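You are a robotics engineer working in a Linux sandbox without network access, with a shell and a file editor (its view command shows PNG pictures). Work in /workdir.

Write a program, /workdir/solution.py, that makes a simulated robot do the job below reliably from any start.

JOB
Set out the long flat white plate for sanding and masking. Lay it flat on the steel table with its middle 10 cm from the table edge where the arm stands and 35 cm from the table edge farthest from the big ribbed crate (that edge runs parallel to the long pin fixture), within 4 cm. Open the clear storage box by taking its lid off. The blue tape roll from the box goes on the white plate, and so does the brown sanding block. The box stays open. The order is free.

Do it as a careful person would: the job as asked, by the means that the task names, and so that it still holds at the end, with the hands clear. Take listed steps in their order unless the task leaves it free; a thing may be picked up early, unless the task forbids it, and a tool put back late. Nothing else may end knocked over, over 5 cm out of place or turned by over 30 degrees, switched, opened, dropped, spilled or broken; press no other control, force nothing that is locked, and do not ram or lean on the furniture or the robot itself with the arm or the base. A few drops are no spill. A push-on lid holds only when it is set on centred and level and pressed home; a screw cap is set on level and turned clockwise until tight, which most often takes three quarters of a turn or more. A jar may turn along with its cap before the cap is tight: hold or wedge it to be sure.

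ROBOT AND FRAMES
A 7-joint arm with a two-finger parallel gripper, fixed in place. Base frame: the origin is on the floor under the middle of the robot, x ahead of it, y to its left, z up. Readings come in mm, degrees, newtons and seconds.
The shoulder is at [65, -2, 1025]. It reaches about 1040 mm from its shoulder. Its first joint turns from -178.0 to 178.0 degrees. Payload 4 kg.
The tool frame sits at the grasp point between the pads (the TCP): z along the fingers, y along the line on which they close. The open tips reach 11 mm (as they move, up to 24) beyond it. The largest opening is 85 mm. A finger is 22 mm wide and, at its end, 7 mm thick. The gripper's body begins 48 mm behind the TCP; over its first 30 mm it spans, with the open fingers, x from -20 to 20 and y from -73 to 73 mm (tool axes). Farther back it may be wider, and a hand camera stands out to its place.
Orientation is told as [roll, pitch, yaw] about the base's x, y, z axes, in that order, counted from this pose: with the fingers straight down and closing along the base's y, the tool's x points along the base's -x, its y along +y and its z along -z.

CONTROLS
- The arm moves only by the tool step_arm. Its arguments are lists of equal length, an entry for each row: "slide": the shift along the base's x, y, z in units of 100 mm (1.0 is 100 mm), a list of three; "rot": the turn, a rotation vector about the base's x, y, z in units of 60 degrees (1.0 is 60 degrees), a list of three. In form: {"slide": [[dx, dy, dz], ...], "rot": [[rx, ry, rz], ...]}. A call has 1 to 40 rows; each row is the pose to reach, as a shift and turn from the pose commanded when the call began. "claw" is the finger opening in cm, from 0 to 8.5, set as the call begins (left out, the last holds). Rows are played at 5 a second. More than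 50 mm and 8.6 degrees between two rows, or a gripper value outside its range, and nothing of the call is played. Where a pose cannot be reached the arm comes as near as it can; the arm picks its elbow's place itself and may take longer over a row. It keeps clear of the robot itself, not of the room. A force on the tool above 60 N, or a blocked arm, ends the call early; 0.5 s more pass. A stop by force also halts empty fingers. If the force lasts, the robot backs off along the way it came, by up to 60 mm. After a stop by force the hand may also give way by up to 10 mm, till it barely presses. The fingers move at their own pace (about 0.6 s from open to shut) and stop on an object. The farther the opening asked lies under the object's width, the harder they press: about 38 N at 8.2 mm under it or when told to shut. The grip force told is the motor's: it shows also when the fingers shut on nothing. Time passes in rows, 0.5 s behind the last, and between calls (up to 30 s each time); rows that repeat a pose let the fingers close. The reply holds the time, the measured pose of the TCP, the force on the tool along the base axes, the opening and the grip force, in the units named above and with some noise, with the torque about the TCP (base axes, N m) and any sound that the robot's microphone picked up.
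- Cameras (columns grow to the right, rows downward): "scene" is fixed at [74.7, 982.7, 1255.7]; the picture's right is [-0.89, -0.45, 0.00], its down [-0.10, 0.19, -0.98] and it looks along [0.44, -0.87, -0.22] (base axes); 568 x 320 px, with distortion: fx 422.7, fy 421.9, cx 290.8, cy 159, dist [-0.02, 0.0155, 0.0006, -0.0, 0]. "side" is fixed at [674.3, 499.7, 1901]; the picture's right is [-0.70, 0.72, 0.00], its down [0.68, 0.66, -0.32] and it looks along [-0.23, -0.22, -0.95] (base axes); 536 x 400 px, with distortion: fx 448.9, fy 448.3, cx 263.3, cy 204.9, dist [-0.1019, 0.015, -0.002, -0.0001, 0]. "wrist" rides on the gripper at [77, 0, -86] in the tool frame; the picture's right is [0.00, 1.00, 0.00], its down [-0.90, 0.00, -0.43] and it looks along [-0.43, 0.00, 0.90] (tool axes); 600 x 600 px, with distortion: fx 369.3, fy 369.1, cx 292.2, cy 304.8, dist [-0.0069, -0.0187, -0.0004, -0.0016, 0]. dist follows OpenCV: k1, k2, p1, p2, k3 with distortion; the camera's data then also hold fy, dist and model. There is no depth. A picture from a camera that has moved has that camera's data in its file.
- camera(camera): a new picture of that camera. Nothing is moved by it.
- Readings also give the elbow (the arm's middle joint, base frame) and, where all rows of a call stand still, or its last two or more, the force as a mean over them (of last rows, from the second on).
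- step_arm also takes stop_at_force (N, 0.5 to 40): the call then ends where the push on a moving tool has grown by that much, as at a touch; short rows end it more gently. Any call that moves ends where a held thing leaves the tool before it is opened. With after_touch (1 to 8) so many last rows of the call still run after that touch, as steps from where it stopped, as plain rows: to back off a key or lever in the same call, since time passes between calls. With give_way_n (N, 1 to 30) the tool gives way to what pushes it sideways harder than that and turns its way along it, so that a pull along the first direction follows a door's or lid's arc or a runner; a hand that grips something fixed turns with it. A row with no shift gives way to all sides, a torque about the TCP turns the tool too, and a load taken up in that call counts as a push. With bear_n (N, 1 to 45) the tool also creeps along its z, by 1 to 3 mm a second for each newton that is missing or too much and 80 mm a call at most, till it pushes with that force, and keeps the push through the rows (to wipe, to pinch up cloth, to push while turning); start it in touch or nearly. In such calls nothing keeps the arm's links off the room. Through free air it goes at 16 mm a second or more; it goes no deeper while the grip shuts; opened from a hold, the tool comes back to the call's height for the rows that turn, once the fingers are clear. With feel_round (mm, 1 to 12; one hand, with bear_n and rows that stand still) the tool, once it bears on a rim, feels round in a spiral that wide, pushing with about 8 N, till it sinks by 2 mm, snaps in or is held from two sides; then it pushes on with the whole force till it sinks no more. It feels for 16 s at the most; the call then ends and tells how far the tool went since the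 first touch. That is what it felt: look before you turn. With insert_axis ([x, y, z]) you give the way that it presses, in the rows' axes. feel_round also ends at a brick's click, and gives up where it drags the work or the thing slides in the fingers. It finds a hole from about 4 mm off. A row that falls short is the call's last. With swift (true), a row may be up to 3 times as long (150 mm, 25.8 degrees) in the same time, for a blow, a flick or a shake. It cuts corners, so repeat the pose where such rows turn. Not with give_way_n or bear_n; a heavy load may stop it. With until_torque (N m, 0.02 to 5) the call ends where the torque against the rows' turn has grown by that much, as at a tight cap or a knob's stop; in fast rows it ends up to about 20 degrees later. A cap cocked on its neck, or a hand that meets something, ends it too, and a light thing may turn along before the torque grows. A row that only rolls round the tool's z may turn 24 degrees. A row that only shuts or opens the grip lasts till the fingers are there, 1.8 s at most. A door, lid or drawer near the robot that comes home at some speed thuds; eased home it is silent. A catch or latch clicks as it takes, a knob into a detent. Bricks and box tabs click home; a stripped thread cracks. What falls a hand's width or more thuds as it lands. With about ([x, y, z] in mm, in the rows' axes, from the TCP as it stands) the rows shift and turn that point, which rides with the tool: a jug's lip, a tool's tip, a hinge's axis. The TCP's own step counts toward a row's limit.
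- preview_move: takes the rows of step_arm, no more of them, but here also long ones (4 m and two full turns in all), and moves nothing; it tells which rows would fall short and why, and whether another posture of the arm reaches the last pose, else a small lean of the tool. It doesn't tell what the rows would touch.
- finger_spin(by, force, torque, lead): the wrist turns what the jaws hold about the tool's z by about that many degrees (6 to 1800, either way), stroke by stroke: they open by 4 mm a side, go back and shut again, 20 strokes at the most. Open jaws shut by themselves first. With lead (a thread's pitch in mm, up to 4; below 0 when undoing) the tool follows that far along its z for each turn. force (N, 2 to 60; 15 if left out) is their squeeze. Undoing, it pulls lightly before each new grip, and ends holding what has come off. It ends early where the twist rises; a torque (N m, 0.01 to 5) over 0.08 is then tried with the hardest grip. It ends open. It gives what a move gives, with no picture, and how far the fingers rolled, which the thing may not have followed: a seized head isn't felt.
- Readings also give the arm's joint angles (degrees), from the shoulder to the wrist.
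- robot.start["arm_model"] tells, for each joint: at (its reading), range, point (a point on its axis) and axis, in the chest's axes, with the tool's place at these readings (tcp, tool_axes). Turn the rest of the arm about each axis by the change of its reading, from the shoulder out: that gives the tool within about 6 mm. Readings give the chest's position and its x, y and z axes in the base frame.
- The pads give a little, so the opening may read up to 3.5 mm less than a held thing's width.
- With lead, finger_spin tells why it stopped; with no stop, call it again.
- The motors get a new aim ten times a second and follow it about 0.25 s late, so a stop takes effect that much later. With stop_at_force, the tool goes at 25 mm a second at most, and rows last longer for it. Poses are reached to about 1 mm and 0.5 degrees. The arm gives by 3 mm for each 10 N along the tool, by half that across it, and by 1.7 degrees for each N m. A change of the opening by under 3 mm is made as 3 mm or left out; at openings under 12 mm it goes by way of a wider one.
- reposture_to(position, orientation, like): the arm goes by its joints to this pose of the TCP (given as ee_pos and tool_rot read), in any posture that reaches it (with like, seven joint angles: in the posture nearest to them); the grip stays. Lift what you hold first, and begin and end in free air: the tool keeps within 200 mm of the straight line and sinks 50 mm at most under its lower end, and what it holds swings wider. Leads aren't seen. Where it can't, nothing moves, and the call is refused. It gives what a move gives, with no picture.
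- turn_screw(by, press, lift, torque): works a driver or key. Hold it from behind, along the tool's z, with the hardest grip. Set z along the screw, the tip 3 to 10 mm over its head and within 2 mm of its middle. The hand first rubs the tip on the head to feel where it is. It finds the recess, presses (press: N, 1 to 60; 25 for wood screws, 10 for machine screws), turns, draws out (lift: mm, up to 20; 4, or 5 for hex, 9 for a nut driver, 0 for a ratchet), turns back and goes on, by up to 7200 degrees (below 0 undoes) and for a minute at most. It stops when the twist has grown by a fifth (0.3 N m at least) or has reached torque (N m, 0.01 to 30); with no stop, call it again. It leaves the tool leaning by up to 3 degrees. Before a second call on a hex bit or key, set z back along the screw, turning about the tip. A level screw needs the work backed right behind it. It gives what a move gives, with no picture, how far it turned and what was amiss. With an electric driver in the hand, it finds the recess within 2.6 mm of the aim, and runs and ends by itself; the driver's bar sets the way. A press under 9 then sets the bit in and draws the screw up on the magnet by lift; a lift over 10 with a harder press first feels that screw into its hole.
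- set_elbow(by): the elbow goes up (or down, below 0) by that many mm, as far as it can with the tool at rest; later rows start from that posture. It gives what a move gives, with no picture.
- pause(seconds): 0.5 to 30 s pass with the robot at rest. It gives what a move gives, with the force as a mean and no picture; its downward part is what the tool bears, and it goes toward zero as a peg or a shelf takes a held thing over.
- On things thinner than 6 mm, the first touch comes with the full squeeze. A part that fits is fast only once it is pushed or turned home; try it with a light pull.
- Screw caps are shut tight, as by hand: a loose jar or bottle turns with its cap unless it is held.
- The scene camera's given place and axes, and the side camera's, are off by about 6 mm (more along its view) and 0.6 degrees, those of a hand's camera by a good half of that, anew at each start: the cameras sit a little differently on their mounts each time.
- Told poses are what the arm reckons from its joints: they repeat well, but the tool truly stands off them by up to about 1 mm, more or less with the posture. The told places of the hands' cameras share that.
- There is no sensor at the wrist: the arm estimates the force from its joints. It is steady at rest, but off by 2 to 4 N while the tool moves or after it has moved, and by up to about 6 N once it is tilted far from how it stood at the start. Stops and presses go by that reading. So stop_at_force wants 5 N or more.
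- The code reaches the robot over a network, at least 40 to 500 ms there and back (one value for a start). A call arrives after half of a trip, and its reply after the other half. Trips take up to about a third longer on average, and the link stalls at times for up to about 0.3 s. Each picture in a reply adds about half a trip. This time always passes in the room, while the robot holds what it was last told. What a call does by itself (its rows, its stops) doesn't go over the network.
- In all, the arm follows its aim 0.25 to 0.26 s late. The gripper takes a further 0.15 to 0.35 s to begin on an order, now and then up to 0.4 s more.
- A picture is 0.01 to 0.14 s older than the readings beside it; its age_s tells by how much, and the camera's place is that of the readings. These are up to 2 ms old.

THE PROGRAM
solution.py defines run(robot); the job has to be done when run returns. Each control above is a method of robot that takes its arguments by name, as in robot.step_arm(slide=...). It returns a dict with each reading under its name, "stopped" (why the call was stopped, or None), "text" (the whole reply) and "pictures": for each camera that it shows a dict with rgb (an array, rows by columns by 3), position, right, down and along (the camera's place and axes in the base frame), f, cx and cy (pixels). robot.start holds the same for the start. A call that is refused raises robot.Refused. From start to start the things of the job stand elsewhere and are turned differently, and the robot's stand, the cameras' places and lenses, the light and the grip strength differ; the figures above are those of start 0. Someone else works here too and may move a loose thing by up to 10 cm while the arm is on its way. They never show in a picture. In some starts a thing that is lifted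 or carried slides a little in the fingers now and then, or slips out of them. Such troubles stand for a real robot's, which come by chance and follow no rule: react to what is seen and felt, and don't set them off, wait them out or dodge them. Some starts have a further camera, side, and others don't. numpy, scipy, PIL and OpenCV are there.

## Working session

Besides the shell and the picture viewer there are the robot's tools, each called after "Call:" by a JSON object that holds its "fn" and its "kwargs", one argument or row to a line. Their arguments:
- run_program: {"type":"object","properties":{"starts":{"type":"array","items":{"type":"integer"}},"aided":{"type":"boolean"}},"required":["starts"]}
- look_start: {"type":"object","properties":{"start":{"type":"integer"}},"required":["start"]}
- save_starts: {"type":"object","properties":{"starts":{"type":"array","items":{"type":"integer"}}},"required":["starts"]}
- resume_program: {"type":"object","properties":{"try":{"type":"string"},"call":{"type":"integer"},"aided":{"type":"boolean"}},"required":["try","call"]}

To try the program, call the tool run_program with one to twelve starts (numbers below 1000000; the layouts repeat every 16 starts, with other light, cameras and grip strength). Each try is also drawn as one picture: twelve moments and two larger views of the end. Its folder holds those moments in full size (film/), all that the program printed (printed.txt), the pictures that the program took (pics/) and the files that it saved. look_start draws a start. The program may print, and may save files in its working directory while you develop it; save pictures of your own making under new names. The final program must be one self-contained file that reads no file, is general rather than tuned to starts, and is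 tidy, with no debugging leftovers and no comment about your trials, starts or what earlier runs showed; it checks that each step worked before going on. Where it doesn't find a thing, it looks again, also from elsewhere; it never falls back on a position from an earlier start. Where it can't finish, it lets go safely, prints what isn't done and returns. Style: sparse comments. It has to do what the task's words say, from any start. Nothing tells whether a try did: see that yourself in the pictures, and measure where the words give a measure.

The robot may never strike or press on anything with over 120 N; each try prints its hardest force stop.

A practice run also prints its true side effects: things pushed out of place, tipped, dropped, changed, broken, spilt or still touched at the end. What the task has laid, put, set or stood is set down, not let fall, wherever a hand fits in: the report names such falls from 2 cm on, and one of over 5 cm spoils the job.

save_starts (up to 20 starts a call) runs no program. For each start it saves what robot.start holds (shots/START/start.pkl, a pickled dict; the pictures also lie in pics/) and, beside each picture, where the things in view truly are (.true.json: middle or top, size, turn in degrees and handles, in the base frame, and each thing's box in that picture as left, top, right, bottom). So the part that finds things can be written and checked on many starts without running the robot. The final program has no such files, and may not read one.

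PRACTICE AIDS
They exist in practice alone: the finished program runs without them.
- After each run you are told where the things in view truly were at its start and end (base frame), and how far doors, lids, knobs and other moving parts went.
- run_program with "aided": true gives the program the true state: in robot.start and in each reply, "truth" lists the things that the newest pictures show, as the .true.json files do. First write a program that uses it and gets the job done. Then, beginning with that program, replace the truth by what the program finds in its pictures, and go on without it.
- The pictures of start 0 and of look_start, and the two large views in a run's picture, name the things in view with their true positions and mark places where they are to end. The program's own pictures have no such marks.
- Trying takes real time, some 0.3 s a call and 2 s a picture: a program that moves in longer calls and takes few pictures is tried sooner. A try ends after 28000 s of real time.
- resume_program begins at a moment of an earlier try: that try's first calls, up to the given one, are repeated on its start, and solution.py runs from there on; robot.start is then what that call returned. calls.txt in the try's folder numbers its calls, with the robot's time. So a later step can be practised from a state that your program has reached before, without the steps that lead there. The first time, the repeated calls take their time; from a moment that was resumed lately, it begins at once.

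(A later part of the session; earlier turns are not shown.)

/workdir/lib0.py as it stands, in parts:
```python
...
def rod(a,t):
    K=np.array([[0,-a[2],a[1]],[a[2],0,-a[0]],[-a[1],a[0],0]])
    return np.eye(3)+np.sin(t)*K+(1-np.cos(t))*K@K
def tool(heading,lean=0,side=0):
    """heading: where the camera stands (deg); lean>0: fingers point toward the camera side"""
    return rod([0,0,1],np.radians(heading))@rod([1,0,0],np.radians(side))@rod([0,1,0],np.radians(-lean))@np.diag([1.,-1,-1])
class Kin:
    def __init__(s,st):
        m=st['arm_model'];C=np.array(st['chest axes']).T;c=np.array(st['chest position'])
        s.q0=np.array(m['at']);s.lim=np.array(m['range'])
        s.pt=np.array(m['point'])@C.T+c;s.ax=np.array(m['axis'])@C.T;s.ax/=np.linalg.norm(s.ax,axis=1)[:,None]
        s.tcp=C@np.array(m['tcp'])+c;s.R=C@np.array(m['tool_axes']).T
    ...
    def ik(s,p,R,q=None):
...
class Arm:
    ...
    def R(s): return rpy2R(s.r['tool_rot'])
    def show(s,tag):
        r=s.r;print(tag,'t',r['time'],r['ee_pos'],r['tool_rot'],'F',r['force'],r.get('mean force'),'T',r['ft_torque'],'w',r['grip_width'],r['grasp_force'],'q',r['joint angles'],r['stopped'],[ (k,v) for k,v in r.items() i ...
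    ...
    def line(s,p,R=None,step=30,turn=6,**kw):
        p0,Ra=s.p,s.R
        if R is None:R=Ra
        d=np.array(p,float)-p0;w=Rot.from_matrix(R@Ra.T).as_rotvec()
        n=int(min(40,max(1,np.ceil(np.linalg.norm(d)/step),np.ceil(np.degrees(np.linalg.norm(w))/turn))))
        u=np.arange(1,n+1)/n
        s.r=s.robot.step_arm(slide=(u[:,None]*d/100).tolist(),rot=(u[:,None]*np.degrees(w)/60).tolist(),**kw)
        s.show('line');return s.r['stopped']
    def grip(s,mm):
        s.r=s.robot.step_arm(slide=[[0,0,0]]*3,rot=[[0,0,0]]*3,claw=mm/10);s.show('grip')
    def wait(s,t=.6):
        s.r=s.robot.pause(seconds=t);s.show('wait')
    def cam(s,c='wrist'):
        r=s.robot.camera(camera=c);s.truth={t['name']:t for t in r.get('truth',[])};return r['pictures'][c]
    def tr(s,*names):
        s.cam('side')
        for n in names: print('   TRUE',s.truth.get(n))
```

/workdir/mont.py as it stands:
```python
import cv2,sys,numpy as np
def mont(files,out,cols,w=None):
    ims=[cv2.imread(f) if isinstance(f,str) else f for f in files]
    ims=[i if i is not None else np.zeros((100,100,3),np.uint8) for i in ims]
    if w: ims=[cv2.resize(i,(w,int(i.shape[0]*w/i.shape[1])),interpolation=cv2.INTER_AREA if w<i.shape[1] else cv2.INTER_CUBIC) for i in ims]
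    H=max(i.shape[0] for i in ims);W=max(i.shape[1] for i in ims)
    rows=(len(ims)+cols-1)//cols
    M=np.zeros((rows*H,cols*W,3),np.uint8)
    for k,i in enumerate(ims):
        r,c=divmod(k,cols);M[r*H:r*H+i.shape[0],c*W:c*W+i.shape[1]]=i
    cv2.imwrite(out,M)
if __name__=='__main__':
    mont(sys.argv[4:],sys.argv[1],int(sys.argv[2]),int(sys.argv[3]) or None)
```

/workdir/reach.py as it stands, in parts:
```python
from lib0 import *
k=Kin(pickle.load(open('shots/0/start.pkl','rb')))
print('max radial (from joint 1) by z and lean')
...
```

```bash
cd /workdir; ls runs/006_start0/pics/*.png; cat > geo.py <<'E'
import numpy as np,cv2,json
def load(f):
    c=json.load(open(f.replace('.png','.json')))
    c={k:(np.array(v) if isinstance(v,list) else v) for k,v in c.items()}
    c['rgb']=cv2.imread(f)[...,::-1].copy();return c
def proj(c,P):
    P=np.asarray(P,float);d=P-c['position']
    z=d@c['along'];x=d@c['right']/z;y=d@c['down']/z
    k1,k2,p1,p2,k3=c['dist'];r2=x*x+y*y;g=1+k1*r2+k2*r2*r2+k3*r2**3
    return np.stack([c['f']*(x*g+2*p1*x*y+p2*(r2+2*x*x))+c['cx'],c['fy']*(y*g+p1*(r2+2*y*y)+2*p2*x*y)+c['cy']],-1)
E
python3 - <<'E'
from geo import *
from lib0 import *
from mont import mont
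import glob
fs=sorted(glob.glob('runs/006_start0/pics/*scene.png'))[-6:]
ims=[]
for i,f in enumerate(fs):
    c=load(f);R=tool(-63.5+180 if i<3 else -63.5+90);p=np.array([344.5,440.9,1119.8])
    a,b=np.meshgrid(np.arange(-150,150,1/2.),np.arange(-230,40,1/2.))
    ax=R[:,1] if i<3 else R[:,0]
    uv=proj(c,p+a[...,None]*ax+b[...,None]*R[:,2]).astype(np.float32)
    im=cv2.remap(c['rgb'][...,::-1],uv[...,0],uv[...,1],cv2.INTER_CUBIC)
    im=(255*(im/255.)**.5).astype(np.uint8)
    for k in range(-150,150,25): cv2.line(im,((k+150)*2,0),((k+150)*2,540),(0,255,0),1);cv2.putText(im,str(k),((k+150)*2,535),0,.35,(0,255,255))
    for k in range(-225,40,25): cv2.line(im,(0,(k+230)*2),(600,(k+230)*2),(0,255,0),1);cv2.putText(im,str(k),(0,(k+230)*2),0,.35,(0,255,255))
    ims.append(im)
mont(ims,'v/a.png',3)
E
```

```text
runs/006_start0/pics/000_scene.png
runs/006_start0/pics/000_side.png
runs/006_start0/pics/000_wrist.png
runs/006_start0/pics/001_scene.png
runs/006_start0/pics/003_scene.png
runs/006_start0/pics/005_scene.png
runs/006_start0/pics/006_wrist.png
runs/006_start0/pics/008_scene.png
runs/006_start0/pics/009_wrist.png
runs/006_start0/pics/013_scene.png
runs/006_start0/pics/015_scene.png
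runs/006_start0/pics/016_wrist.png
runs/006_start0/pics/018_scene.png
runs/006_start0/pics/019_wrist.png
```

View /workdir/v/a.png

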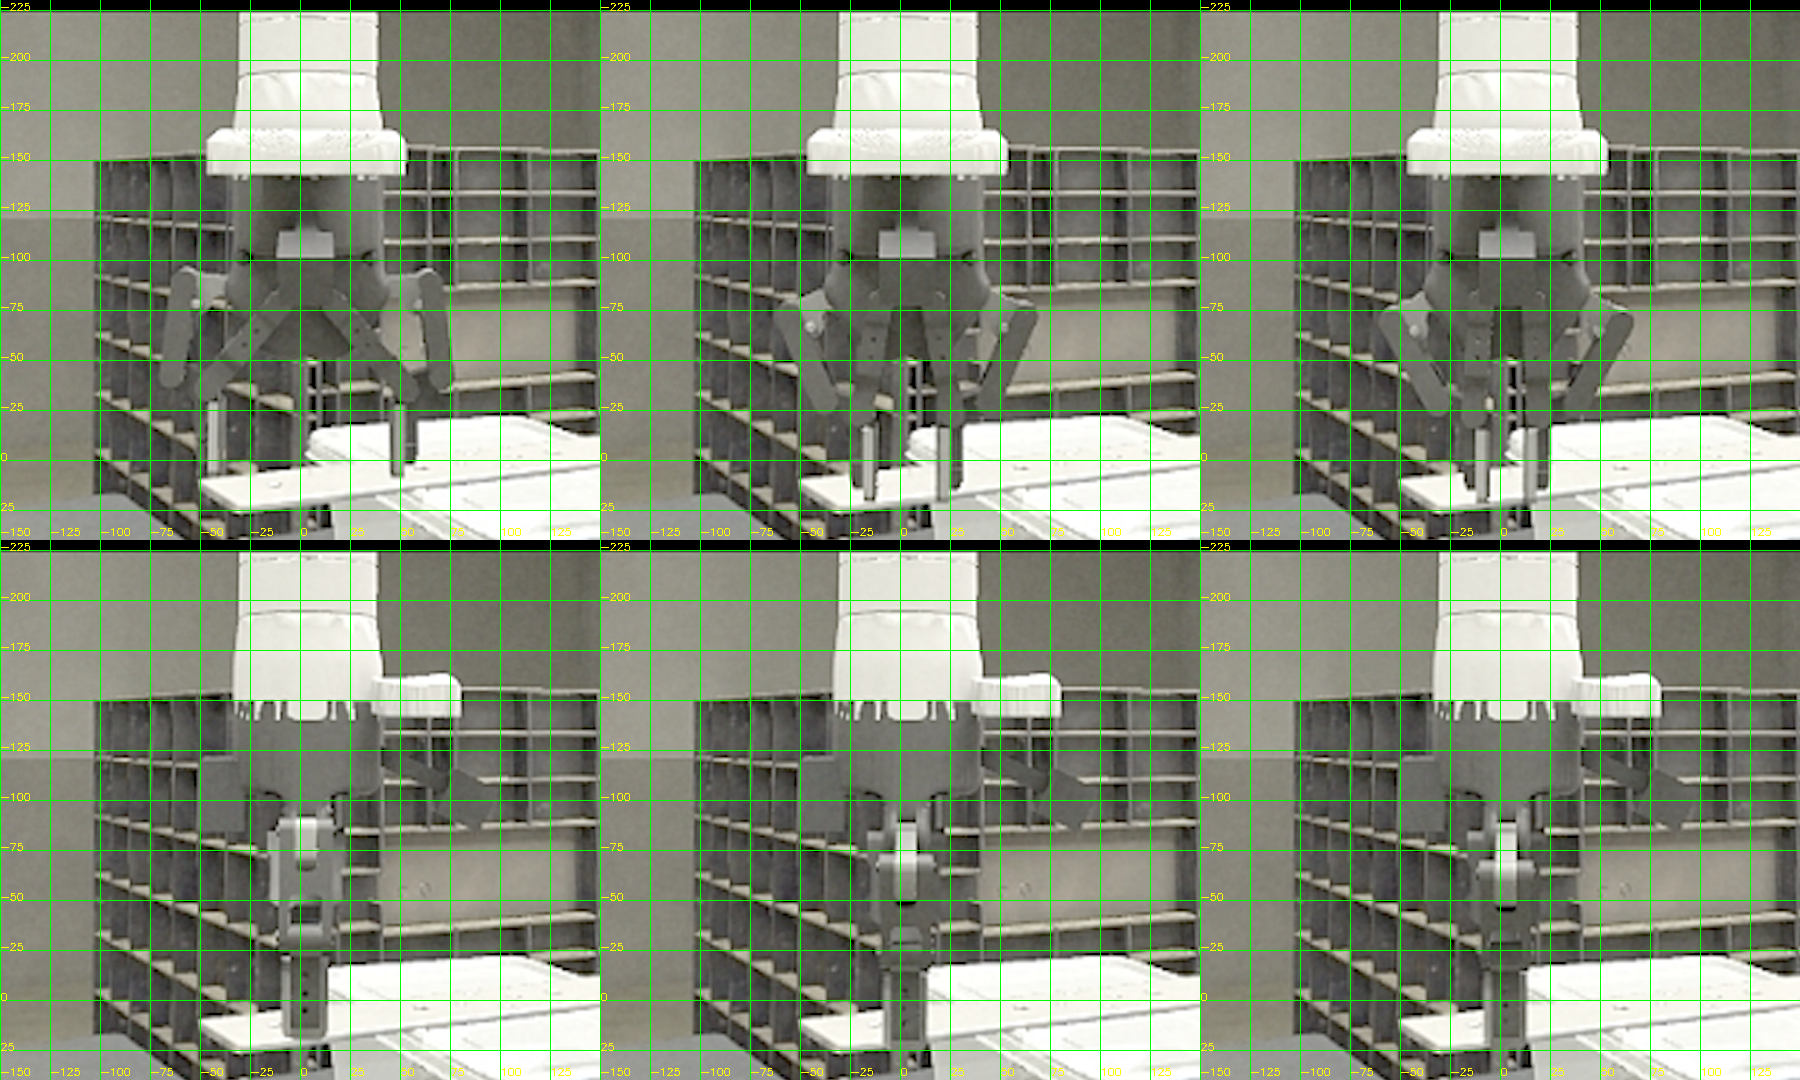

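```bash
cd /workdir; cat >> lib0.py <<'E'
def sidetool(heading,pitch,hand=1):
    h,f=np.radians([heading,pitch]);u=np.array([np.cos(h),np.sin(h),0]);Z=np.array([0,0,1.])
    z=np.cos(f)*u-np.sin(f)*Z;y=hand*(np.sin(f)*u+np.cos(f)*Z)
    return np.stack([np.cross(y,z),y,z],1)
def tipz(w): return np.interp(w,[0,20,40,60,76,85],[24.2,23.8,22,18.5,14.5,11])
def path(a,poses,**kw):
    p0,Ra=a.p,a.R
    a.r=a.robot.step_arm(slide=[((p-p0)/100).tolist() for p,R in poses],rot=[(np.degrees(Rot.from_matrix(R@Ra.T).as_rotvec())/60).tolist() for p,R in poses],**kw);a.show('path')
E
cat > exp.py <<'E'
def run(robot):
    robot.start['arm_model']=None
    a=Arm.__new__(Arm);a.robot=robot;a.r=robot.start;a.kin=Kin(KS)
    c=np.array([642,211.,0]);u=np.array([np.cos(np.radians(6)),np.sin(np.radians(6)),0]);Z=np.array([0,0,1.])
    E=c-112*u+1018*Z
    f=30;R=sidetool(6,f,1);up=R[:,1];fw=R[:,2]
    print(a.kin.ik(E,R,[15,10,0,130,0,-10,90]),a.kin.ik(E,R,[15,10,0,130,0,-10,-90]))
    def tcp(tip,w,R): return tip-R[:,2]*tipz(w)+R[:,1]*w/2
    w=40;a.grip(w)
    a.line((500,200,1130),tool(96,0))
    a.line(tcp(E-fw*30,w,R)+60*Z,R)
    a.line(tcp(E-fw*30,w,R),R);a.cam();a.cam('scene')
    for dz in (4,-1,-4,-10):
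        a.line(tcp(E-u*15+dz*Z,w,R),R);a.wait()
        a.line(tcp(E+u*25+dz*Z,w,R),R,step=2,stop_at_force=5)
        tip=a.p+fw*tipz(w)-up*w/2;print('TIP',dz,(tip-E)@u,(tip-E)[2]);a.cam();a.tr('storage box lid','clear storage box')
        a.line(tcp(E-u*15+dz*Z,w,R),R)
E
python3 - <<'E'
import pickle
s=pickle.load(open('shots/0/start.pkl','rb'))
open('ks.py','w').write('KS='+repr({k:s[k] for k in('arm_model','chest axes','chest position')})+'\n')
E
cat lib0.py ks.py exp.py > solution.py
```

```text
(no output)
```

Call:
{"fn": "resume_program", "kwargs": {
  "try": "005_start0",
  "call": 27,
  "aided": true
}}

```text
start 0: the program ran to its end; ended at 76 s after 30 calls; force stops 0; side effects: none; picture: runs/007_start0/film.png
truly, at the start (base frame, mm): flat white plate middle [620.0, 206.0, 1038.0], turned 180.0 degrees; bare table strip top [370.0, 245.0, 900.0], turned 180.0 degrees; clear storage box middle [642.0, 211.0, 963.0], turned -174.0 degrees; tape roll middle [651.0, 319.0, 990.0], turned 180.0 degrees; sanding block middle [360.0, 226.0, 933.0], turned 180.0 degrees; steel parts dish middle [360.0, 226.0, 921.0], turned 180.0 degrees
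truly, at the end (base frame, mm): flat white plate middle [340.0, 560.0, 903.0], turned -90.0 degrees; bare table strip top [370.0, 245.0, 900.0], turned 180.0 degrees; clear storage box middle [642.0, 211.0, 963.0], turned -174.0 degrees; tape roll middle [651.0, 319.0, 990.0], turned 180.0 degrees; sanding block middle [360.0, 226.0, 933.0], turned 180.0 degrees; storage box lid middle [644.0, 211.0, 1026.0], turned -174.0 degrees; sealed pack of bushes middle [642.0, 211.0, 947.0], turned -174.0 degrees; steel parts dish middle [360.0, 226.0, 921.0], turned 180.0 degrees; label roll middle [676.0, 130.0, 961.0], turned -174.0 degrees; sealed pack of bushes middle [631.0, 318.0, 941.0], turned -174.0 degrees
 1042.5] [60.1, 0.1, -84.0] F [1.6, -3.2, 0.1] [1.68, -3.18, 0.19] T [-0.01, 0.02, 0.18] w 40.6 0.2 q [19.6, 8.5, -26.0, 133.7, 111.9, 38.8, -46.0] None []
line t 67.7 [532.4, 199.4, 1041.2] [59.8, -0.3, -84.0] F [-0.3, -2.6, 0.2] None T [-0.1, 0.11, 0.1] w 41.0 0.5 q [18.1, 11.1, -24.7, 130.4, 113.7, 37.2, -44.5] stopped in row 16: the force on the tool changed by as much as was asked; the commanded pose now lies on the row's line, as far along as the tool got [('stopped in row 16', "the force on the tool changed by as much as was asked; the commanded pose now lies on the row's line, as far along as the tool got")]
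TIP -4 10.840428976990214 -5.12050807568869
   TRUE {'name': 'storage box lid', 'centre': [644.0, 211.0, 1026.0], 'size': [224.0, 378.0, 17.0], 'yaw': -174.0, 'tilt': 0, 'foot_top_z': [1017.0, 1035.0]}
   TRUE {'name': 'clear storage box', 'centre': [642.0, 211.0, 963.0], 'size': [207.0, 353.0, 126.0], 'yaw': -174.0, 'tilt': 0, 'foot_top_z': [900.0, 1026.0]}
line t 69.1 [507.1, 196.6, 1043.5] [60.3, -0.2, -83.9] F [1.0, -3.6, 0.5] None T [0.07, 0.2, 0.18] w 40.6 0.1 q [19.4, 8.4, -26.1, 133.8, 112.3, 38.9, -46.1] None []
line t 70.0 [506.4, 197.8, 1036.0] [60.2, 0.3, -84.0] F [1.9, -3.2, 0.2] None T [-0.05, 0.17, 0.23] w 40.6 0.0 q [19.5, 9.5, -26.3, 134.5, 114.1, 39.9, -48.6] None []
wait t 71.3 [506.4, 197.8, 1035.9] [60.1, 0.3, -84.0] F [1.8, -3.1, 0.3] [1.92, -3.22, 0.27] T [-0.04, 0.18, 0.23] w 40.6 0.0 q [19.5, 9.5, -26.3, 134.5, 114.1, 39.8, -48.6] None []
line t 75.1 [532.7, 199.4, 1036.3] [60.1, 0.3, -84.0] F [-0.1, -3.1, 0.7] None T [-0.08, 0.09, 0.14] w 40.6 0.4 q [17.7, 11.9, -25.0, 131.2, 116.3, 38.0, -47.6] stopped in row 16: the force on the tool changed by as much as was asked; the commanded pose now lies on the row's line, as far along as the tool got [('stopped in row 16', "the force on the tool changed by as much as was asked; the commanded pose now lies on the row's line, as far along as the tool got")]
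TIP -10 11.138785545600765 -10.020508075688781
   TRUE {'name': 'storage box lid', 'centre': [644.0, 211.0, 1026.0], 'size': [224.0, 378.0, 17.0], 'yaw': -174.0, 'tilt': 0, 'foot_top_z': [1017.0, 1035.0]}
   TRUE {'name': 'clear storage box', 'centre': [642.0, 211.0, 963.0], 'size': [207.0, 353.0, 126.0], 'yaw': -174.0, 'tilt': 0, 'foot_top_z': [900.0, 1026.0]}
line t 76.4 [506.7, 196.6, 1036.1] [59.8, -0.4, -83.9] F [1.0, -2.9, 0.0] None T [0.05, 0.06, 0.15] w 40.6 0.0 q [19.5, 9.4, -26.2, 134.1, 112.9, 39.5, -46.9] None []
```

```bash
cd /workdir; grep -E -A2 "TIP|^\[" runs/007_start0/printed.txt | cut -c1-200; ls runs/007_start0/pics/; python3 mont.py v/a.png 3 600 $(ls runs/007_start0/pics/*.png | grep -v side | tail -6)
```

```text
[ 59.67095324  13.05783097  23.53095155 134.45608557 -50.63018539
 -30.70204812 115.15415941] [100.55188633  36.1376075   88.51430496 135.38754471  35.31427243
 -22.0912314   22.03741115]
--
TIP 4 1.4450355014906024 3.5794919243113554
   TRUE {'name': 'storage box lid', 'centre': [644.0, 211.0, 1026.0], 'size': [224.0, 378.0, 17.0], 'yaw': -174.0, 'tilt': 0, 'foot_top_z': [1017.0, 1035.0]}
   TRUE {'name': 'clear storage box', 'centre': [642.0, 211.0, 963.0], 'size': [207.0, 353.0, 126.0], 'yaw': -174.0, 'tilt': 0, 'foot_top_z': [900.0, 1026.0]}
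--
TIP -1 6.909529353420144 -2.62050807568869
   TRUE {'name': 'storage box lid', 'centre': [644.0, 211.0, 1026.0], 'size': [224.0, 378.0, 17.0], 'yaw': -174.0, 'tilt': 0, 'foot_top_z': [1017.0, 1035.0]}
   TRUE {'name': 'clear storage box', 'centre': [642.0, 211.0, 963.0], 'size': [207.0, 353.0, 126.0], 'yaw': -174.0, 'tilt': 0, 'foot_top_z': [900.0, 1026.0]}
--
TIP -4 10.840428976990214 -5.12050807568869
   TRUE {'name': 'storage box lid', 'centre': [644.0, 211.0, 1026.0], 'size': [224.0, 378.0, 17.0], 'yaw': -174.0, 'tilt': 0, 'foot_top_z': [1017.0, 1035.0]}
   TRUE {'name': 'clear storage box', 'centre': [642.0, 211.0, 963.0], 'size': [207.0, 353.0, 126.0], 'yaw': -174.0, 'tilt': 0, 'foot_top_z': [900.0, 1026.0]}
--
TIP -10 11.138785545600765 -10.020508075688781
   TRUE {'name': 'storage box lid', 'centre': [644.0, 211.0, 1026.0], 'size': [224.0, 378.0, 17.0], 'yaw': -174.0, 'tilt': 0, 'foot_top_z': [1017.0, 1035.0]}
   TRUE {'name': 'clear storage box', 'centre': [642.0, 211.0, 963.0], 'size': [207.0, 353.0, 126.0], 'yaw': -174.0, 'tilt': 0, 'foot_top_z': [900.0, 1026.0]}
041_wrist.json
041_wrist.png
042_scene.json
042_scene.png
047_wrist.json
047_wrist.png
048_side.json
048_side.png
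054_wrist.json
054_wrist.png
055_side.json
055_side.png
061_wrist.json
061_wrist.png
062_side.json
062_side.png
068_wrist.json
068_wrist.png
069_side.json
069_side.png
```

View /workdir/v/a.png

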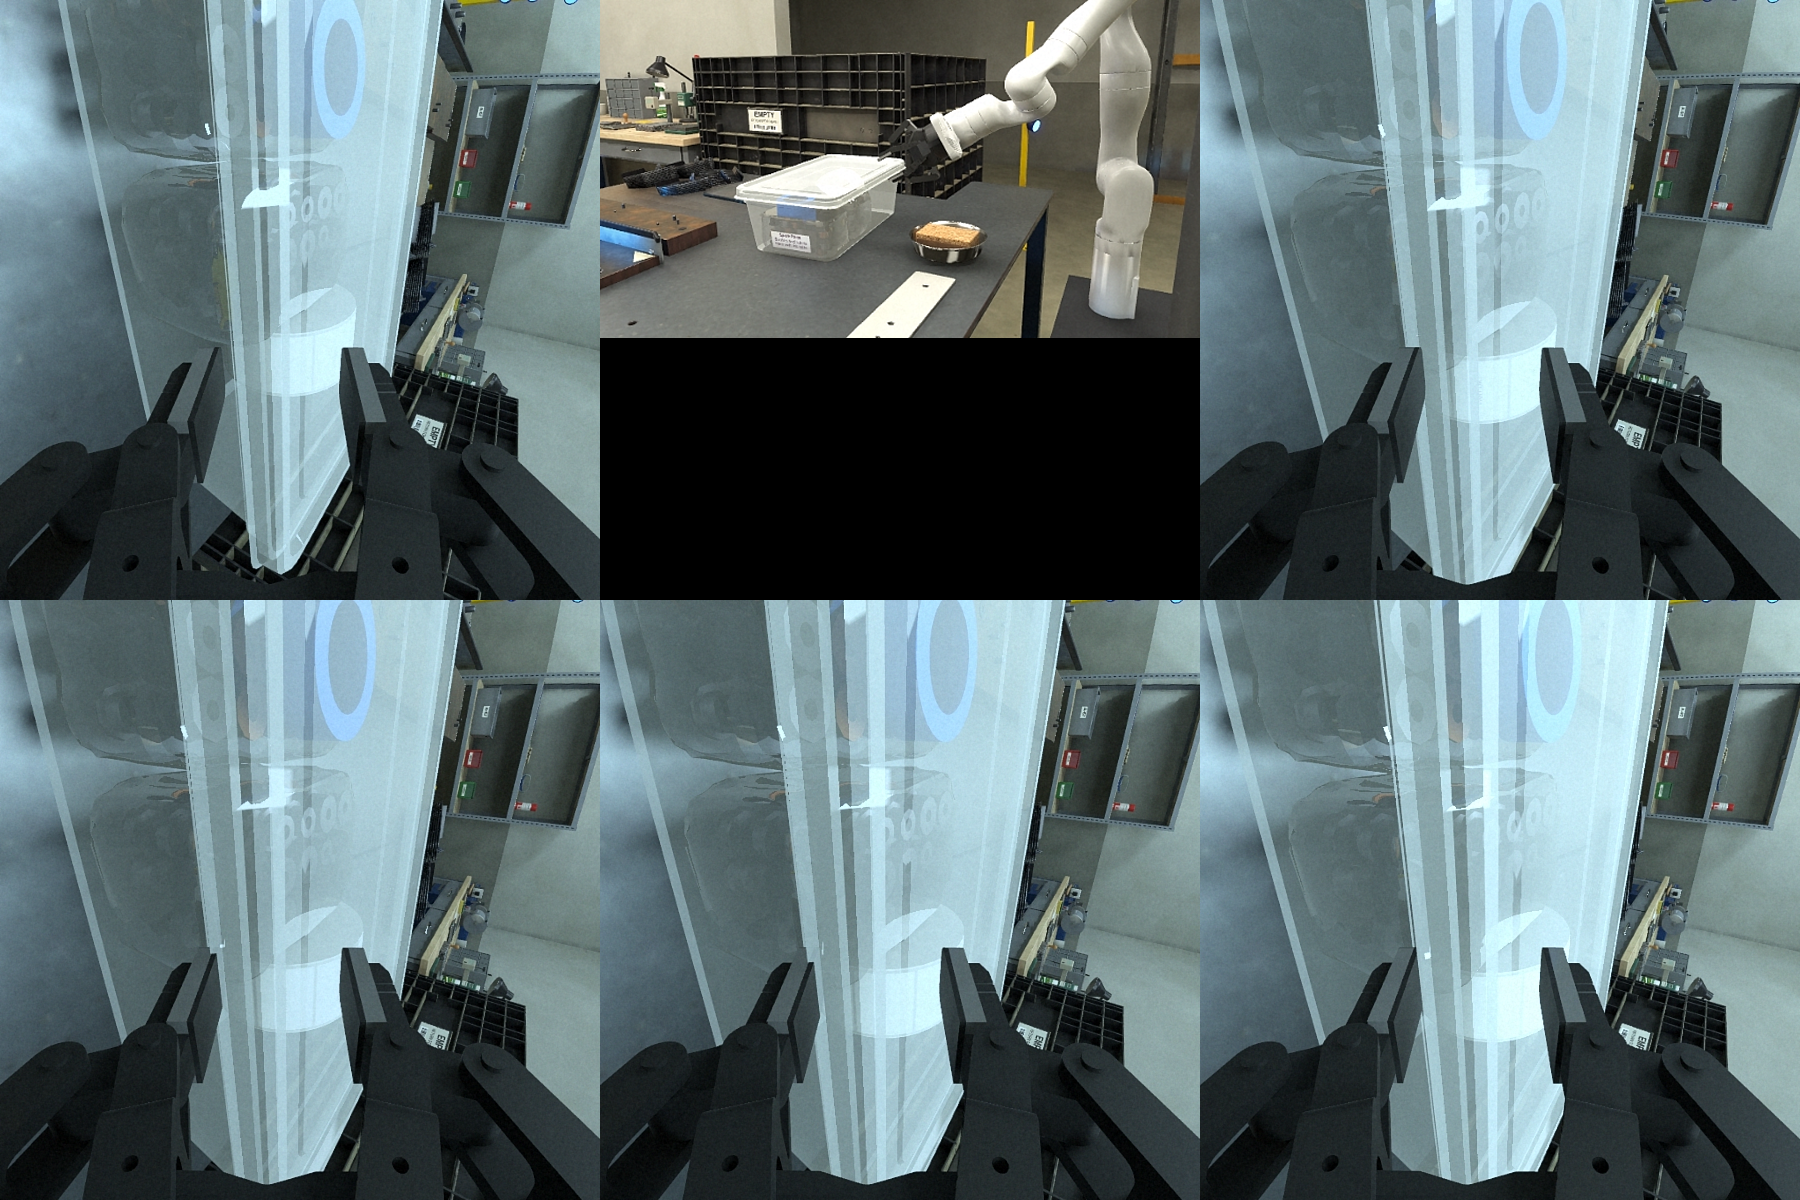

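```bash
cd /workdir; cat > exp.py <<'E'
def run(robot):
    a=Arm.__new__(Arm);a.robot=robot;a.r=robot.start;a.kin=Kin(KS)
    c=np.array([642,211.,0]);u=np.array([np.cos(np.radians(6)),np.sin(np.radians(6)),0]);Z=np.array([0,0,1.])
    E=c-112*u+1018*Z
    f=22;R=sidetool(6,f,1);up=R[:,1];fw=R[:,2]
    def tcp(tip,w,R): return tip-R[:,2]*tipz(w)+R[:,1]*w/2
    T=lambda:a.tr('storage box lid','clear storage box')
    w=40;a.grip(w)
    a.line((500,200,1130),tool(96,0))
    a.line(tcp(E-fw*30,w,R)+60*Z,R)
    a.line(tcp(E-u*15-8*Z,w,R),R);a.wait()
    a.line(tcp(E+u*25-8*Z,w,R),R,step=2,stop_at_force=5)
    tip=a.p+fw*tipz(w)-up*w/2;print('TIP',(tip-E)@u,(tip-E)[2]);a.cam();T()
    wall=(tip-E)@u
    E0=E+u*(wall-11);H=E0+u*215+8*Z;side=np.cross(Z,u)
    def Eat(t): return H+rod(side,np.radians(t))@(E0-H)
    depth=10/np.cos(np.radians(f))
    path(a,[(tcp(Eat(t)+fw*depth,w,R),R) for t in np.linspace(0,f,16)]);a.wait();a.cam();a.cam('scene');T()
    # close with the lower pad kept in place
    p=tcp(Eat(f)+fw*depth,17,R)
    path(a,[(a.p+(p-a.p)*k,R) for k in (0,.33,.66,1,1,1)],claw=0);a.wait();a.cam();T()
    a.line(a.p+50*Z,step=10);a.wait();a.cam();a.cam('scene');T()
    u2=np.array([np.cos(np.radians(6)),np.sin(np.radians(6)),0]);side=np.cross(Z,u2)
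    G=np.array([500,640,900.])
    a.line((G[0]+10,G[1],a.p[2]),sidetool(6,f,1),step=20);a.wait();a.cam();a.cam('scene');T()
    F=G+u2*224
    def Eat(t): return F+rod(side,np.radians(t))@(G-F)
    a.line(tcp(Eat(f)+fw*depth,17,R)+15*Z,step=20);a.wait();T()
    a.line(a.p-15*Z,step=5);a.wait();T();a.cam('scene')
    w=32
    p=tcp(Eat(f)+fw*depth,w,R)
    path(a,[(a.p+(p-a.p)*k,R) for k in (0,.33,.66,1,1,1)],claw=w/10);a.wait();a.cam();T()
    ps=[]
    for k in np.linspace(0,1,16):
        R=sidetool(6,f+(32-f)*k,1);ps.append((tcp(Eat(f+(4.3-f)*k)+R[:,2]*depth,w,R),R))
    path(a,ps);a.wait();a.cam();a.cam('scene');T()
    a.line(a.p-10*Z,step=2,stop_at_force=5);a.cam();T()
    a.line(a.p-u2*25+Z,step=3);a.cam();T()
    a.line(a.p-u2*25+Z*80);a.cam();T()
E
cat lib0.py ks.py exp.py > solution.py
```

```text
(no output)
```

Call:
{"fn": "resume_program", "kwargs": {
  "try": "005_start0",
  "call": 27,
  "aided": true
}}

```text
start 0: the program ran to its end; ended at 98 s after 52 calls; force stops 0; side effects: none; picture: runs/008_start0/film.png
truly, at the start (base frame, mm): flat white plate middle [620.0, 206.0, 1038.0], turned 180.0 degrees; bare table strip top [370.0, 245.0, 900.0], turned 180.0 degrees; clear storage box middle [642.0, 211.0, 963.0], turned -174.0 degrees; tape roll middle [651.0, 319.0, 990.0], turned 180.0 degrees; sanding block middle [360.0, 226.0, 933.0], turned 180.0 degrees; steel parts dish middle [360.0, 226.0, 921.0], turned 180.0 degrees
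truly, at the end (base frame, mm): flat white plate middle [340.0, 560.0, 903.0], turned -90.0 degrees; bare table strip top [370.0, 245.0, 900.0], turned 180.0 degrees; clear storage box middle [642.0, 211.0, 963.0], turned -174.0 degrees; tape roll middle [651.0, 319.0, 990.0], turned 180.0 degrees; sanding block middle [360.0, 226.0, 933.0], turned 180.0 degrees; storage box lid middle [625.0, 653.0, 908.0], turned -174.0 degrees; sealed pack of bushes middle [631.0, 318.0, 941.0], turned -174.0 degrees; steel parts dish middle [360.0, 226.0, 921.0], turned 180.0 degrees
3.0], 'size': [207.0, 353.0, 126.0], 'yaw': -174.0, 'tilt': 0, 'foot_top_z': [900.0, 1026.0]}
path t 89.3 [499.2, 640.2, 937.2] [58.1, -0.2, -83.9] F [1.3, -3.2, -0.3] None T [0.06, -0.09, 0.21] w 32.4 0.1 q [61.1, 62.6, -32.0, 58.0, 92.6, 73.4, -17.2] None []
wait t 90.5 [499.1, 640.3, 937.4] [58.1, -0.2, -83.8] F [1.3, -3.2, -0.4] [1.33, -3.22, -0.36] T [0.06, -0.09, 0.2] w 32.4 0.1 q [61.1, 62.5, -32.0, 58.0, 92.6, 73.4, -17.2] None []
   TRUE {'name': 'storage box lid', 'centre': [625.0, 653.0, 908.0], 'size': [224.0, 378.0, 17.0], 'yaw': -174.0, 'tilt': 0, 'foot_top_z': [900.0, 917.0]}
   TRUE {'name': 'clear storage box', 'centre': [642.0, 211.0, 963.0], 'size': [207.0, 353.0, 126.0], 'yaw': -174.0, 'tilt': 0, 'foot_top_z': [900.0, 1026.0]}
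line t 93.0 [498.9, 639.9, 932.6] [58.2, -0.1, -83.9] F [2.2, -2.2, 1.0] None T [-0.01, -0.02, 0.03] w 32.0 0.1 q [60.7, 63.2, -33.2, 58.2, 93.9, 74.0, -17.8] stopped in row 5: the force on the tool changed by as much as was asked; the commanded pose now lies on the row's line, as far along as the tool got [('stopped in row 5', "the force on the tool changed by as much as was asked; the commanded pose now lies on the row's line, as far along as the tool got")]
   TRUE {'name': 'storage box lid', 'centre': [625.0, 653.0, 908.0], 'size': [224.0, 378.0, 17.0], 'yaw': -174.0, 'tilt': 0, 'foot_top_z': [900.0, 917.0]}
   TRUE {'name': 'clear storage box', 'centre': [642.0, 211.0, 963.0], 'size': [207.0, 353.0, 126.0], 'yaw': -174.0, 'tilt': 0, 'foot_top_z': [900.0, 1026.0]}
line t 95.9 [474.2, 637.7, 932.6] [58.1, -0.2, -83.8] F [1.1, -3.0, -0.6] None T [0.03, -0.08, 0.05] w 32.0 0.1 q [62.2, 62.0, -33.1, 61.0, 93.3, 75.6, -20.3] None []
   TRUE {'name': 'storage box lid', 'centre': [625.0, 653.0, 908.0], 'size': [224.0, 378.0, 17.0], 'yaw': -174.0, 'tilt': 0, 'foot_top_z': [900.0, 917.0]}
   TRUE {'name': 'clear storage box', 'centre': [642.0, 211.0, 963.0], 'size': [207.0, 353.0, 126.0], 'yaw': -174.0, 'tilt': 0, 'foot_top_z': [900.0, 1026.0]}
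line t 97.7 [448.8, 634.7, 1012.5] [58.0, -0.2, -83.8] F [1.3, -1.6, -0.2] None T [-0.06, -0.04, 0.07] w 32.4 0.1 q [64.0, 55.5, -34.3, 59.2, 88.6, 79.7, -13.6] None []
   TRUE {'name': 'storage box lid', 'centre': [625.0, 653.0, 908.0], 'size': [224.0, 378.0, 17.0], 'yaw': -174.0, 'tilt': 0, 'foot_top_z': [900.0, 917.0]}
   TRUE {'name': 'clear storage box', 'centre': [642.0, 211.0, 963.0], 'size': [207.0, 353.0, 126.0], 'yaw': -174.0, 'tilt': 0, 'foot_top_z': [900.0, 1026.0]}
```

```bash
cd /workdir; grep -v "clear storage" runs/008_start0/printed.txt | sed "s/'size': .224.0, 378.0, 17.0.,//" | cut -c1-190; python3 mont.py v/a.png 4 480 $(ls runs/008_start0/pics/*.png | grep -v side )
```

```text
grip t 39.4 [340.0, 560.8, 1063.9] [-0.2, 0.1, -89.8] F [0.9, 0.3, -0.7] [0.61, 0.0, -0.16] T [0.04, 0.07, -0.09] w 40.6 0.1 q [60.2, 50.8, -14.6, 25.1, 11.4, 104.7, 23.7] None []
line t 42.8 [499.8, 199.4, 1130.6] [0.1, 0.0, -84.0] F [1.5, 0.2, 0.3] None T [-0.05, 0.19, -0.09] w 40.6 0.0 q [15.2, 24.7, -16.1, 60.3, 6.8, 95.7, 66.7] None []
line t 46.5 [490.8, 196.0, 1116.0] [68.0, -0.1, -83.7] F [2.2, -5.3, 0.6] None T [0.04, 0.08, 0.49] w 40.6 0.1 q [20.2, -0.9, -27.4, 133.5, 107.6, 39.8, -41.0] None []
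line t 48.4 [502.1, 195.7, 1037.3] [68.2, 0.0, -84.4] F [1.1, -3.8, 0.2] None T [0.03, 0.05, 0.17] w 40.6 0.1 q [21.0, 15.3, -30.6, 140.7, 123.6, 57.4, -62.0] None []
wait t 49.7 [502.1, 195.8, 1037.1] [68.2, 0.0, -84.4] F [1.1, -3.7, -0.1] [1.17, -3.69, 0.07] T [0.05, 0.0, 0.16] w 40.6 0.1 q [21.0, 15.4, -30.6, 140.7, 123.6, 57.4, -61.9] None []
line t 53.6 [528.5, 198.2, 1037.2] [68.1, 0.0, -84.0] F [0.3, -3.3, 0.6] None T [-0.15, -0.06, 0.02] w 40.6 0.6 q [18.1, 17.1, -29.3, 137.6, 127.6, 54.7, -61.0] stopped in row 16: the force 
TIP 10.689713478026164 -7.585022146485812
   TRUE {'name': 'storage box lid', 'centre': [642.0, 211.0, 1026.0],  'yaw': -174.0, 'tilt': 0, 'foot_top_z': [1018.0, 1035.0]}
path t 58.7 [539.7, 200.9, 1120.6] [68.0, 0.0, -83.8] F [1.6, -4.0, -0.2] None T [-0.06, 0.06, 0.24] w 40.6 0.2 q [15.1, 4.3, -27.3, 127.6, 112.2, 37.2, -40.3] None [('heard', 'pop')]
wait t 59.9 [539.8, 200.9, 1120.6] [68.0, 0.0, -83.8] F [1.1, -3.7, -0.1] [1.32, -3.85, -0.04] T [-0.05, 0.07, 0.23] w 40.6 0.1 q [15.1, 4.3, -27.3, 127.6, 112.2, 37.2, -40.3] None []
   TRUE {'name': 'storage box lid', 'centre': [655.0, 212.0, 1062.0],  'yaw': -174.0, 'tilt': 22, 'foot_top_z': [1013.0, 1111.0]}
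path t 62.5 [534.4, 200.4, 1113.2] [68.3, 0.0, -84.3] F [2.0, -3.0, 0.9] [2.13, -3.31, 1.04] T [-0.15, -0.18, 0.31] w 16.8 38.0 q [15.9, 5.1, -28.0, 129.2, 113.5, 40.0, -43.0] None []
wait t 63.7 [534.5, 200.2, 1113.3] [68.3, 0.0, -84.3] F [1.8, -2.9, 0.7] [1.95, -2.98, 0.73] T [-0.16, -0.14, 0.31] w 16.8 38.3 q [15.9, 5.1, -27.9, 129.1, 113.4, 39.8, -42.9] None []
   TRUE {'name': 'storage box lid', 'centre': [656.0, 211.0, 1063.0],  'yaw': -174.0, 'tilt': 22, 'foot_top_z': [1012.0, 1114.0]}
line t 65.8 [534.5, 199.8, 1162.5] [67.8, 0.1, -84.3] F [1.3, -2.6, -2.8] None T [-0.2, -0.1, 0.11] w 16.8 37.6 q [14.6, -1.0, -26.7, 122.7, 97.7, 32.7, -24.8] None []
wait t 67.1 [534.4, 199.9, 1162.5] [67.7, 0.1, -84.3] F [1.0, -2.3, -2.7] [1.1, -2.36, -2.87] T [-0.24, -0.08, 0.03] w 16.8 38.1 q [14.6, -1.0, -26.7, 122.6, 97.5, 32.7, -24.6] None []
   TRUE {'name': 'storage box lid', 'centre': [655.0, 211.0, 1111.0],  'yaw': -174.0, 'tilt': 23, 'foot_top_z': [1059.0, 1163.0]}
line t 73.2 [509.8, 639.7, 1162.1] [68.4, -0.1, -83.7] F [1.7, -3.8, -1.7] None T [-0.03, -0.01, 0.2] w 16.8 37.8 q [64.4, 52.0, -31.4, 45.1, 92.8, 79.7, 1.6] None []
wait t 74.4 [509.8, 639.7, 1161.6] [68.2, -0.1, -83.7] F [1.6, -3.2, -1.9] [1.61, -3.24, -1.92] T [-0.05, -0.02, 0.11] w 16.8 37.2 q [64.4, 52.0, -31.5, 44.9, 92.6, 79.7, 1.9] None []
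   TRUE {'name': 'storage box lid', 'centre': [631.0, 652.0, 1112.0],  'yaw': -173.0, 'tilt': 23, 'foot_top_z': [1061.0, 1162.0]}
line t 77.3 [507.2, 641.4, 1012.2] [68.2, -0.1, -83.7] F [1.4, -2.9, -0.9] None T [-0.12, 0.22, 0.18] w 16.8 37.7 q [63.0, 59.2, -29.8, 59.1, 99.0, 76.8, -18.7] None []
wait t 78.6 [507.6, 641.4, 1012.2] [68.2, -0.1, -83.7] F [1.2, -3.5, 0.1] [1.24, -3.61, 0.01] T [-0.11, 0.36, 0.23] w 16.8 38.1 q [62.9, 59.2, -29.8, 59.0, 98.9, 76.8, -18.7] None []
   TRUE {'name': 'storage box lid', 'centre': [629.0, 654.0, 962.0],  'yaw': -173.0, 'tilt': 23, 'foot_top_z': [911.0, 1013.0]}
line t 80.0 [507.4, 640.8, 998.9] [68.7, -0.1, -83.8] F [1.0, -3.0, -0.1] None T [-0.12, -0.21, 0.17] w 16.8 38.1 q [63.2, 60.1, -29.0, 60.0, 99.8, 76.6, -20.8] None []
wait t 81.3 [507.0, 640.9, 998.0] [68.6, 0.0, -83.8] F [0.8, -2.8, 0.4] [0.8, -2.89, 0.3] T [-0.13, -0.37, 0.12] w 16.8 38.4 q [63.2, 60.2, -29.0, 60.0, 99.7, 76.6, -20.9] None []
   TRUE {'name': 'storage box lid', 'centre': [629.0, 653.0, 949.0],  'yaw': -173.0, 'tilt': 22, 'foot_top_z': [900.0, 999.0]}
path t 83.6 [511.7, 640.7, 1002.2] [67.5, 0.1, -84.3] F [0.6, -2.7, -0.6] [0.66, -2.8, -0.71] T [-0.14, -0.06, 0.07] w 32.4 0.4 q [62.8, 60.1, -29.5, 58.2, 98.4, 76.4, -18.8] None []
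wait t 84.8 [511.5, 640.9, 1002.1] [67.5, 0.1, -84.3] F [1.0, -2.8, -0.7] [0.71, -2.77, -0.68] T [-0.13, -0.04, 0.1] w 32.4 0.4 q [62.8, 60.1, -29.5, 58.2, 98.4, 76.4, -18.8] None []
   TRUE {'name': 'storage box lid', 'centre': [630.0, 653.0, 948.0],  'yaw': -173.0, 'tilt': 21, 'foot_top_z': [900.0, 996.0]}
path t 89.3 [499.2, 640.2, 937.2] [58.1, -0.2, -83.9] F [1.3, -3.2, -0.3] None T [0.06, -0.09, 0.21] w 32.4 0.1 q [61.1, 62.6, -32.0, 58.0, 92.6, 73.4, -17.2] None []
wait t 90.5 [499.1, 640.3, 937.4] [58.1, -0.2, -83.8] F [1.3, -3.2, -0.4] [1.33, -3.22, -0.36] T [0.06, -0.09, 0.2] w 32.4 0.1 q [61.1, 62.5, -32.0, 58.0, 92.6, 73.4, -17.2] None []
   TRUE {'name': 'storage box lid', 'centre': [625.0, 653.0, 908.0],  'yaw': -174.0, 'tilt': 0, 'foot_top_z': [900.0, 917.0]}
line t 93.0 [498.9, 639.9, 932.6] [58.2, -0.1, -83.9] F [2.2, -2.2, 1.0] None T [-0.01, -0.02, 0.03] w 32.0 0.1 q [60.7, 63.2, -33.2, 58.2, 93.9, 74.0, -17.8] stopped in row 5: the force on 
   TRUE {'name': 'storage box lid', 'centre': [625.0, 653.0, 908.0],  'yaw': -174.0, 'tilt': 0, 'foot_top_z': [900.0, 917.0]}
line t 95.9 [474.2, 637.7, 932.6] [58.1, -0.2, -83.8] F [1.1, -3.0, -0.6] None T [0.03, -0.08, 0.05] w 32.0 0.1 q [62.2, 62.0, -33.1, 61.0, 93.3, 75.6, -20.3] None []
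   TRUE {'name': 'storage box lid', 'centre': [625.0, 653.0, 908.0],  'yaw': -174.0, 'tilt': 0, 'foot_top_z': [900.0, 917.0]}
line t 97.7 [448.8, 634.7, 1012.5] [58.0, -0.2, -83.8] F [1.3, -1.6, -0.2] None T [-0.06, -0.04, 0.07] w 32.4 0.1 q [64.0, 55.5, -34.3, 59.2, 88.6, 79.7, -13.6] None []
   TRUE {'name': 'storage box lid', 'centre': [625.0, 653.0, 908.0],  'yaw': -174.0, 'tilt': 0, 'foot_top_z': [900.0, 917.0]}
```

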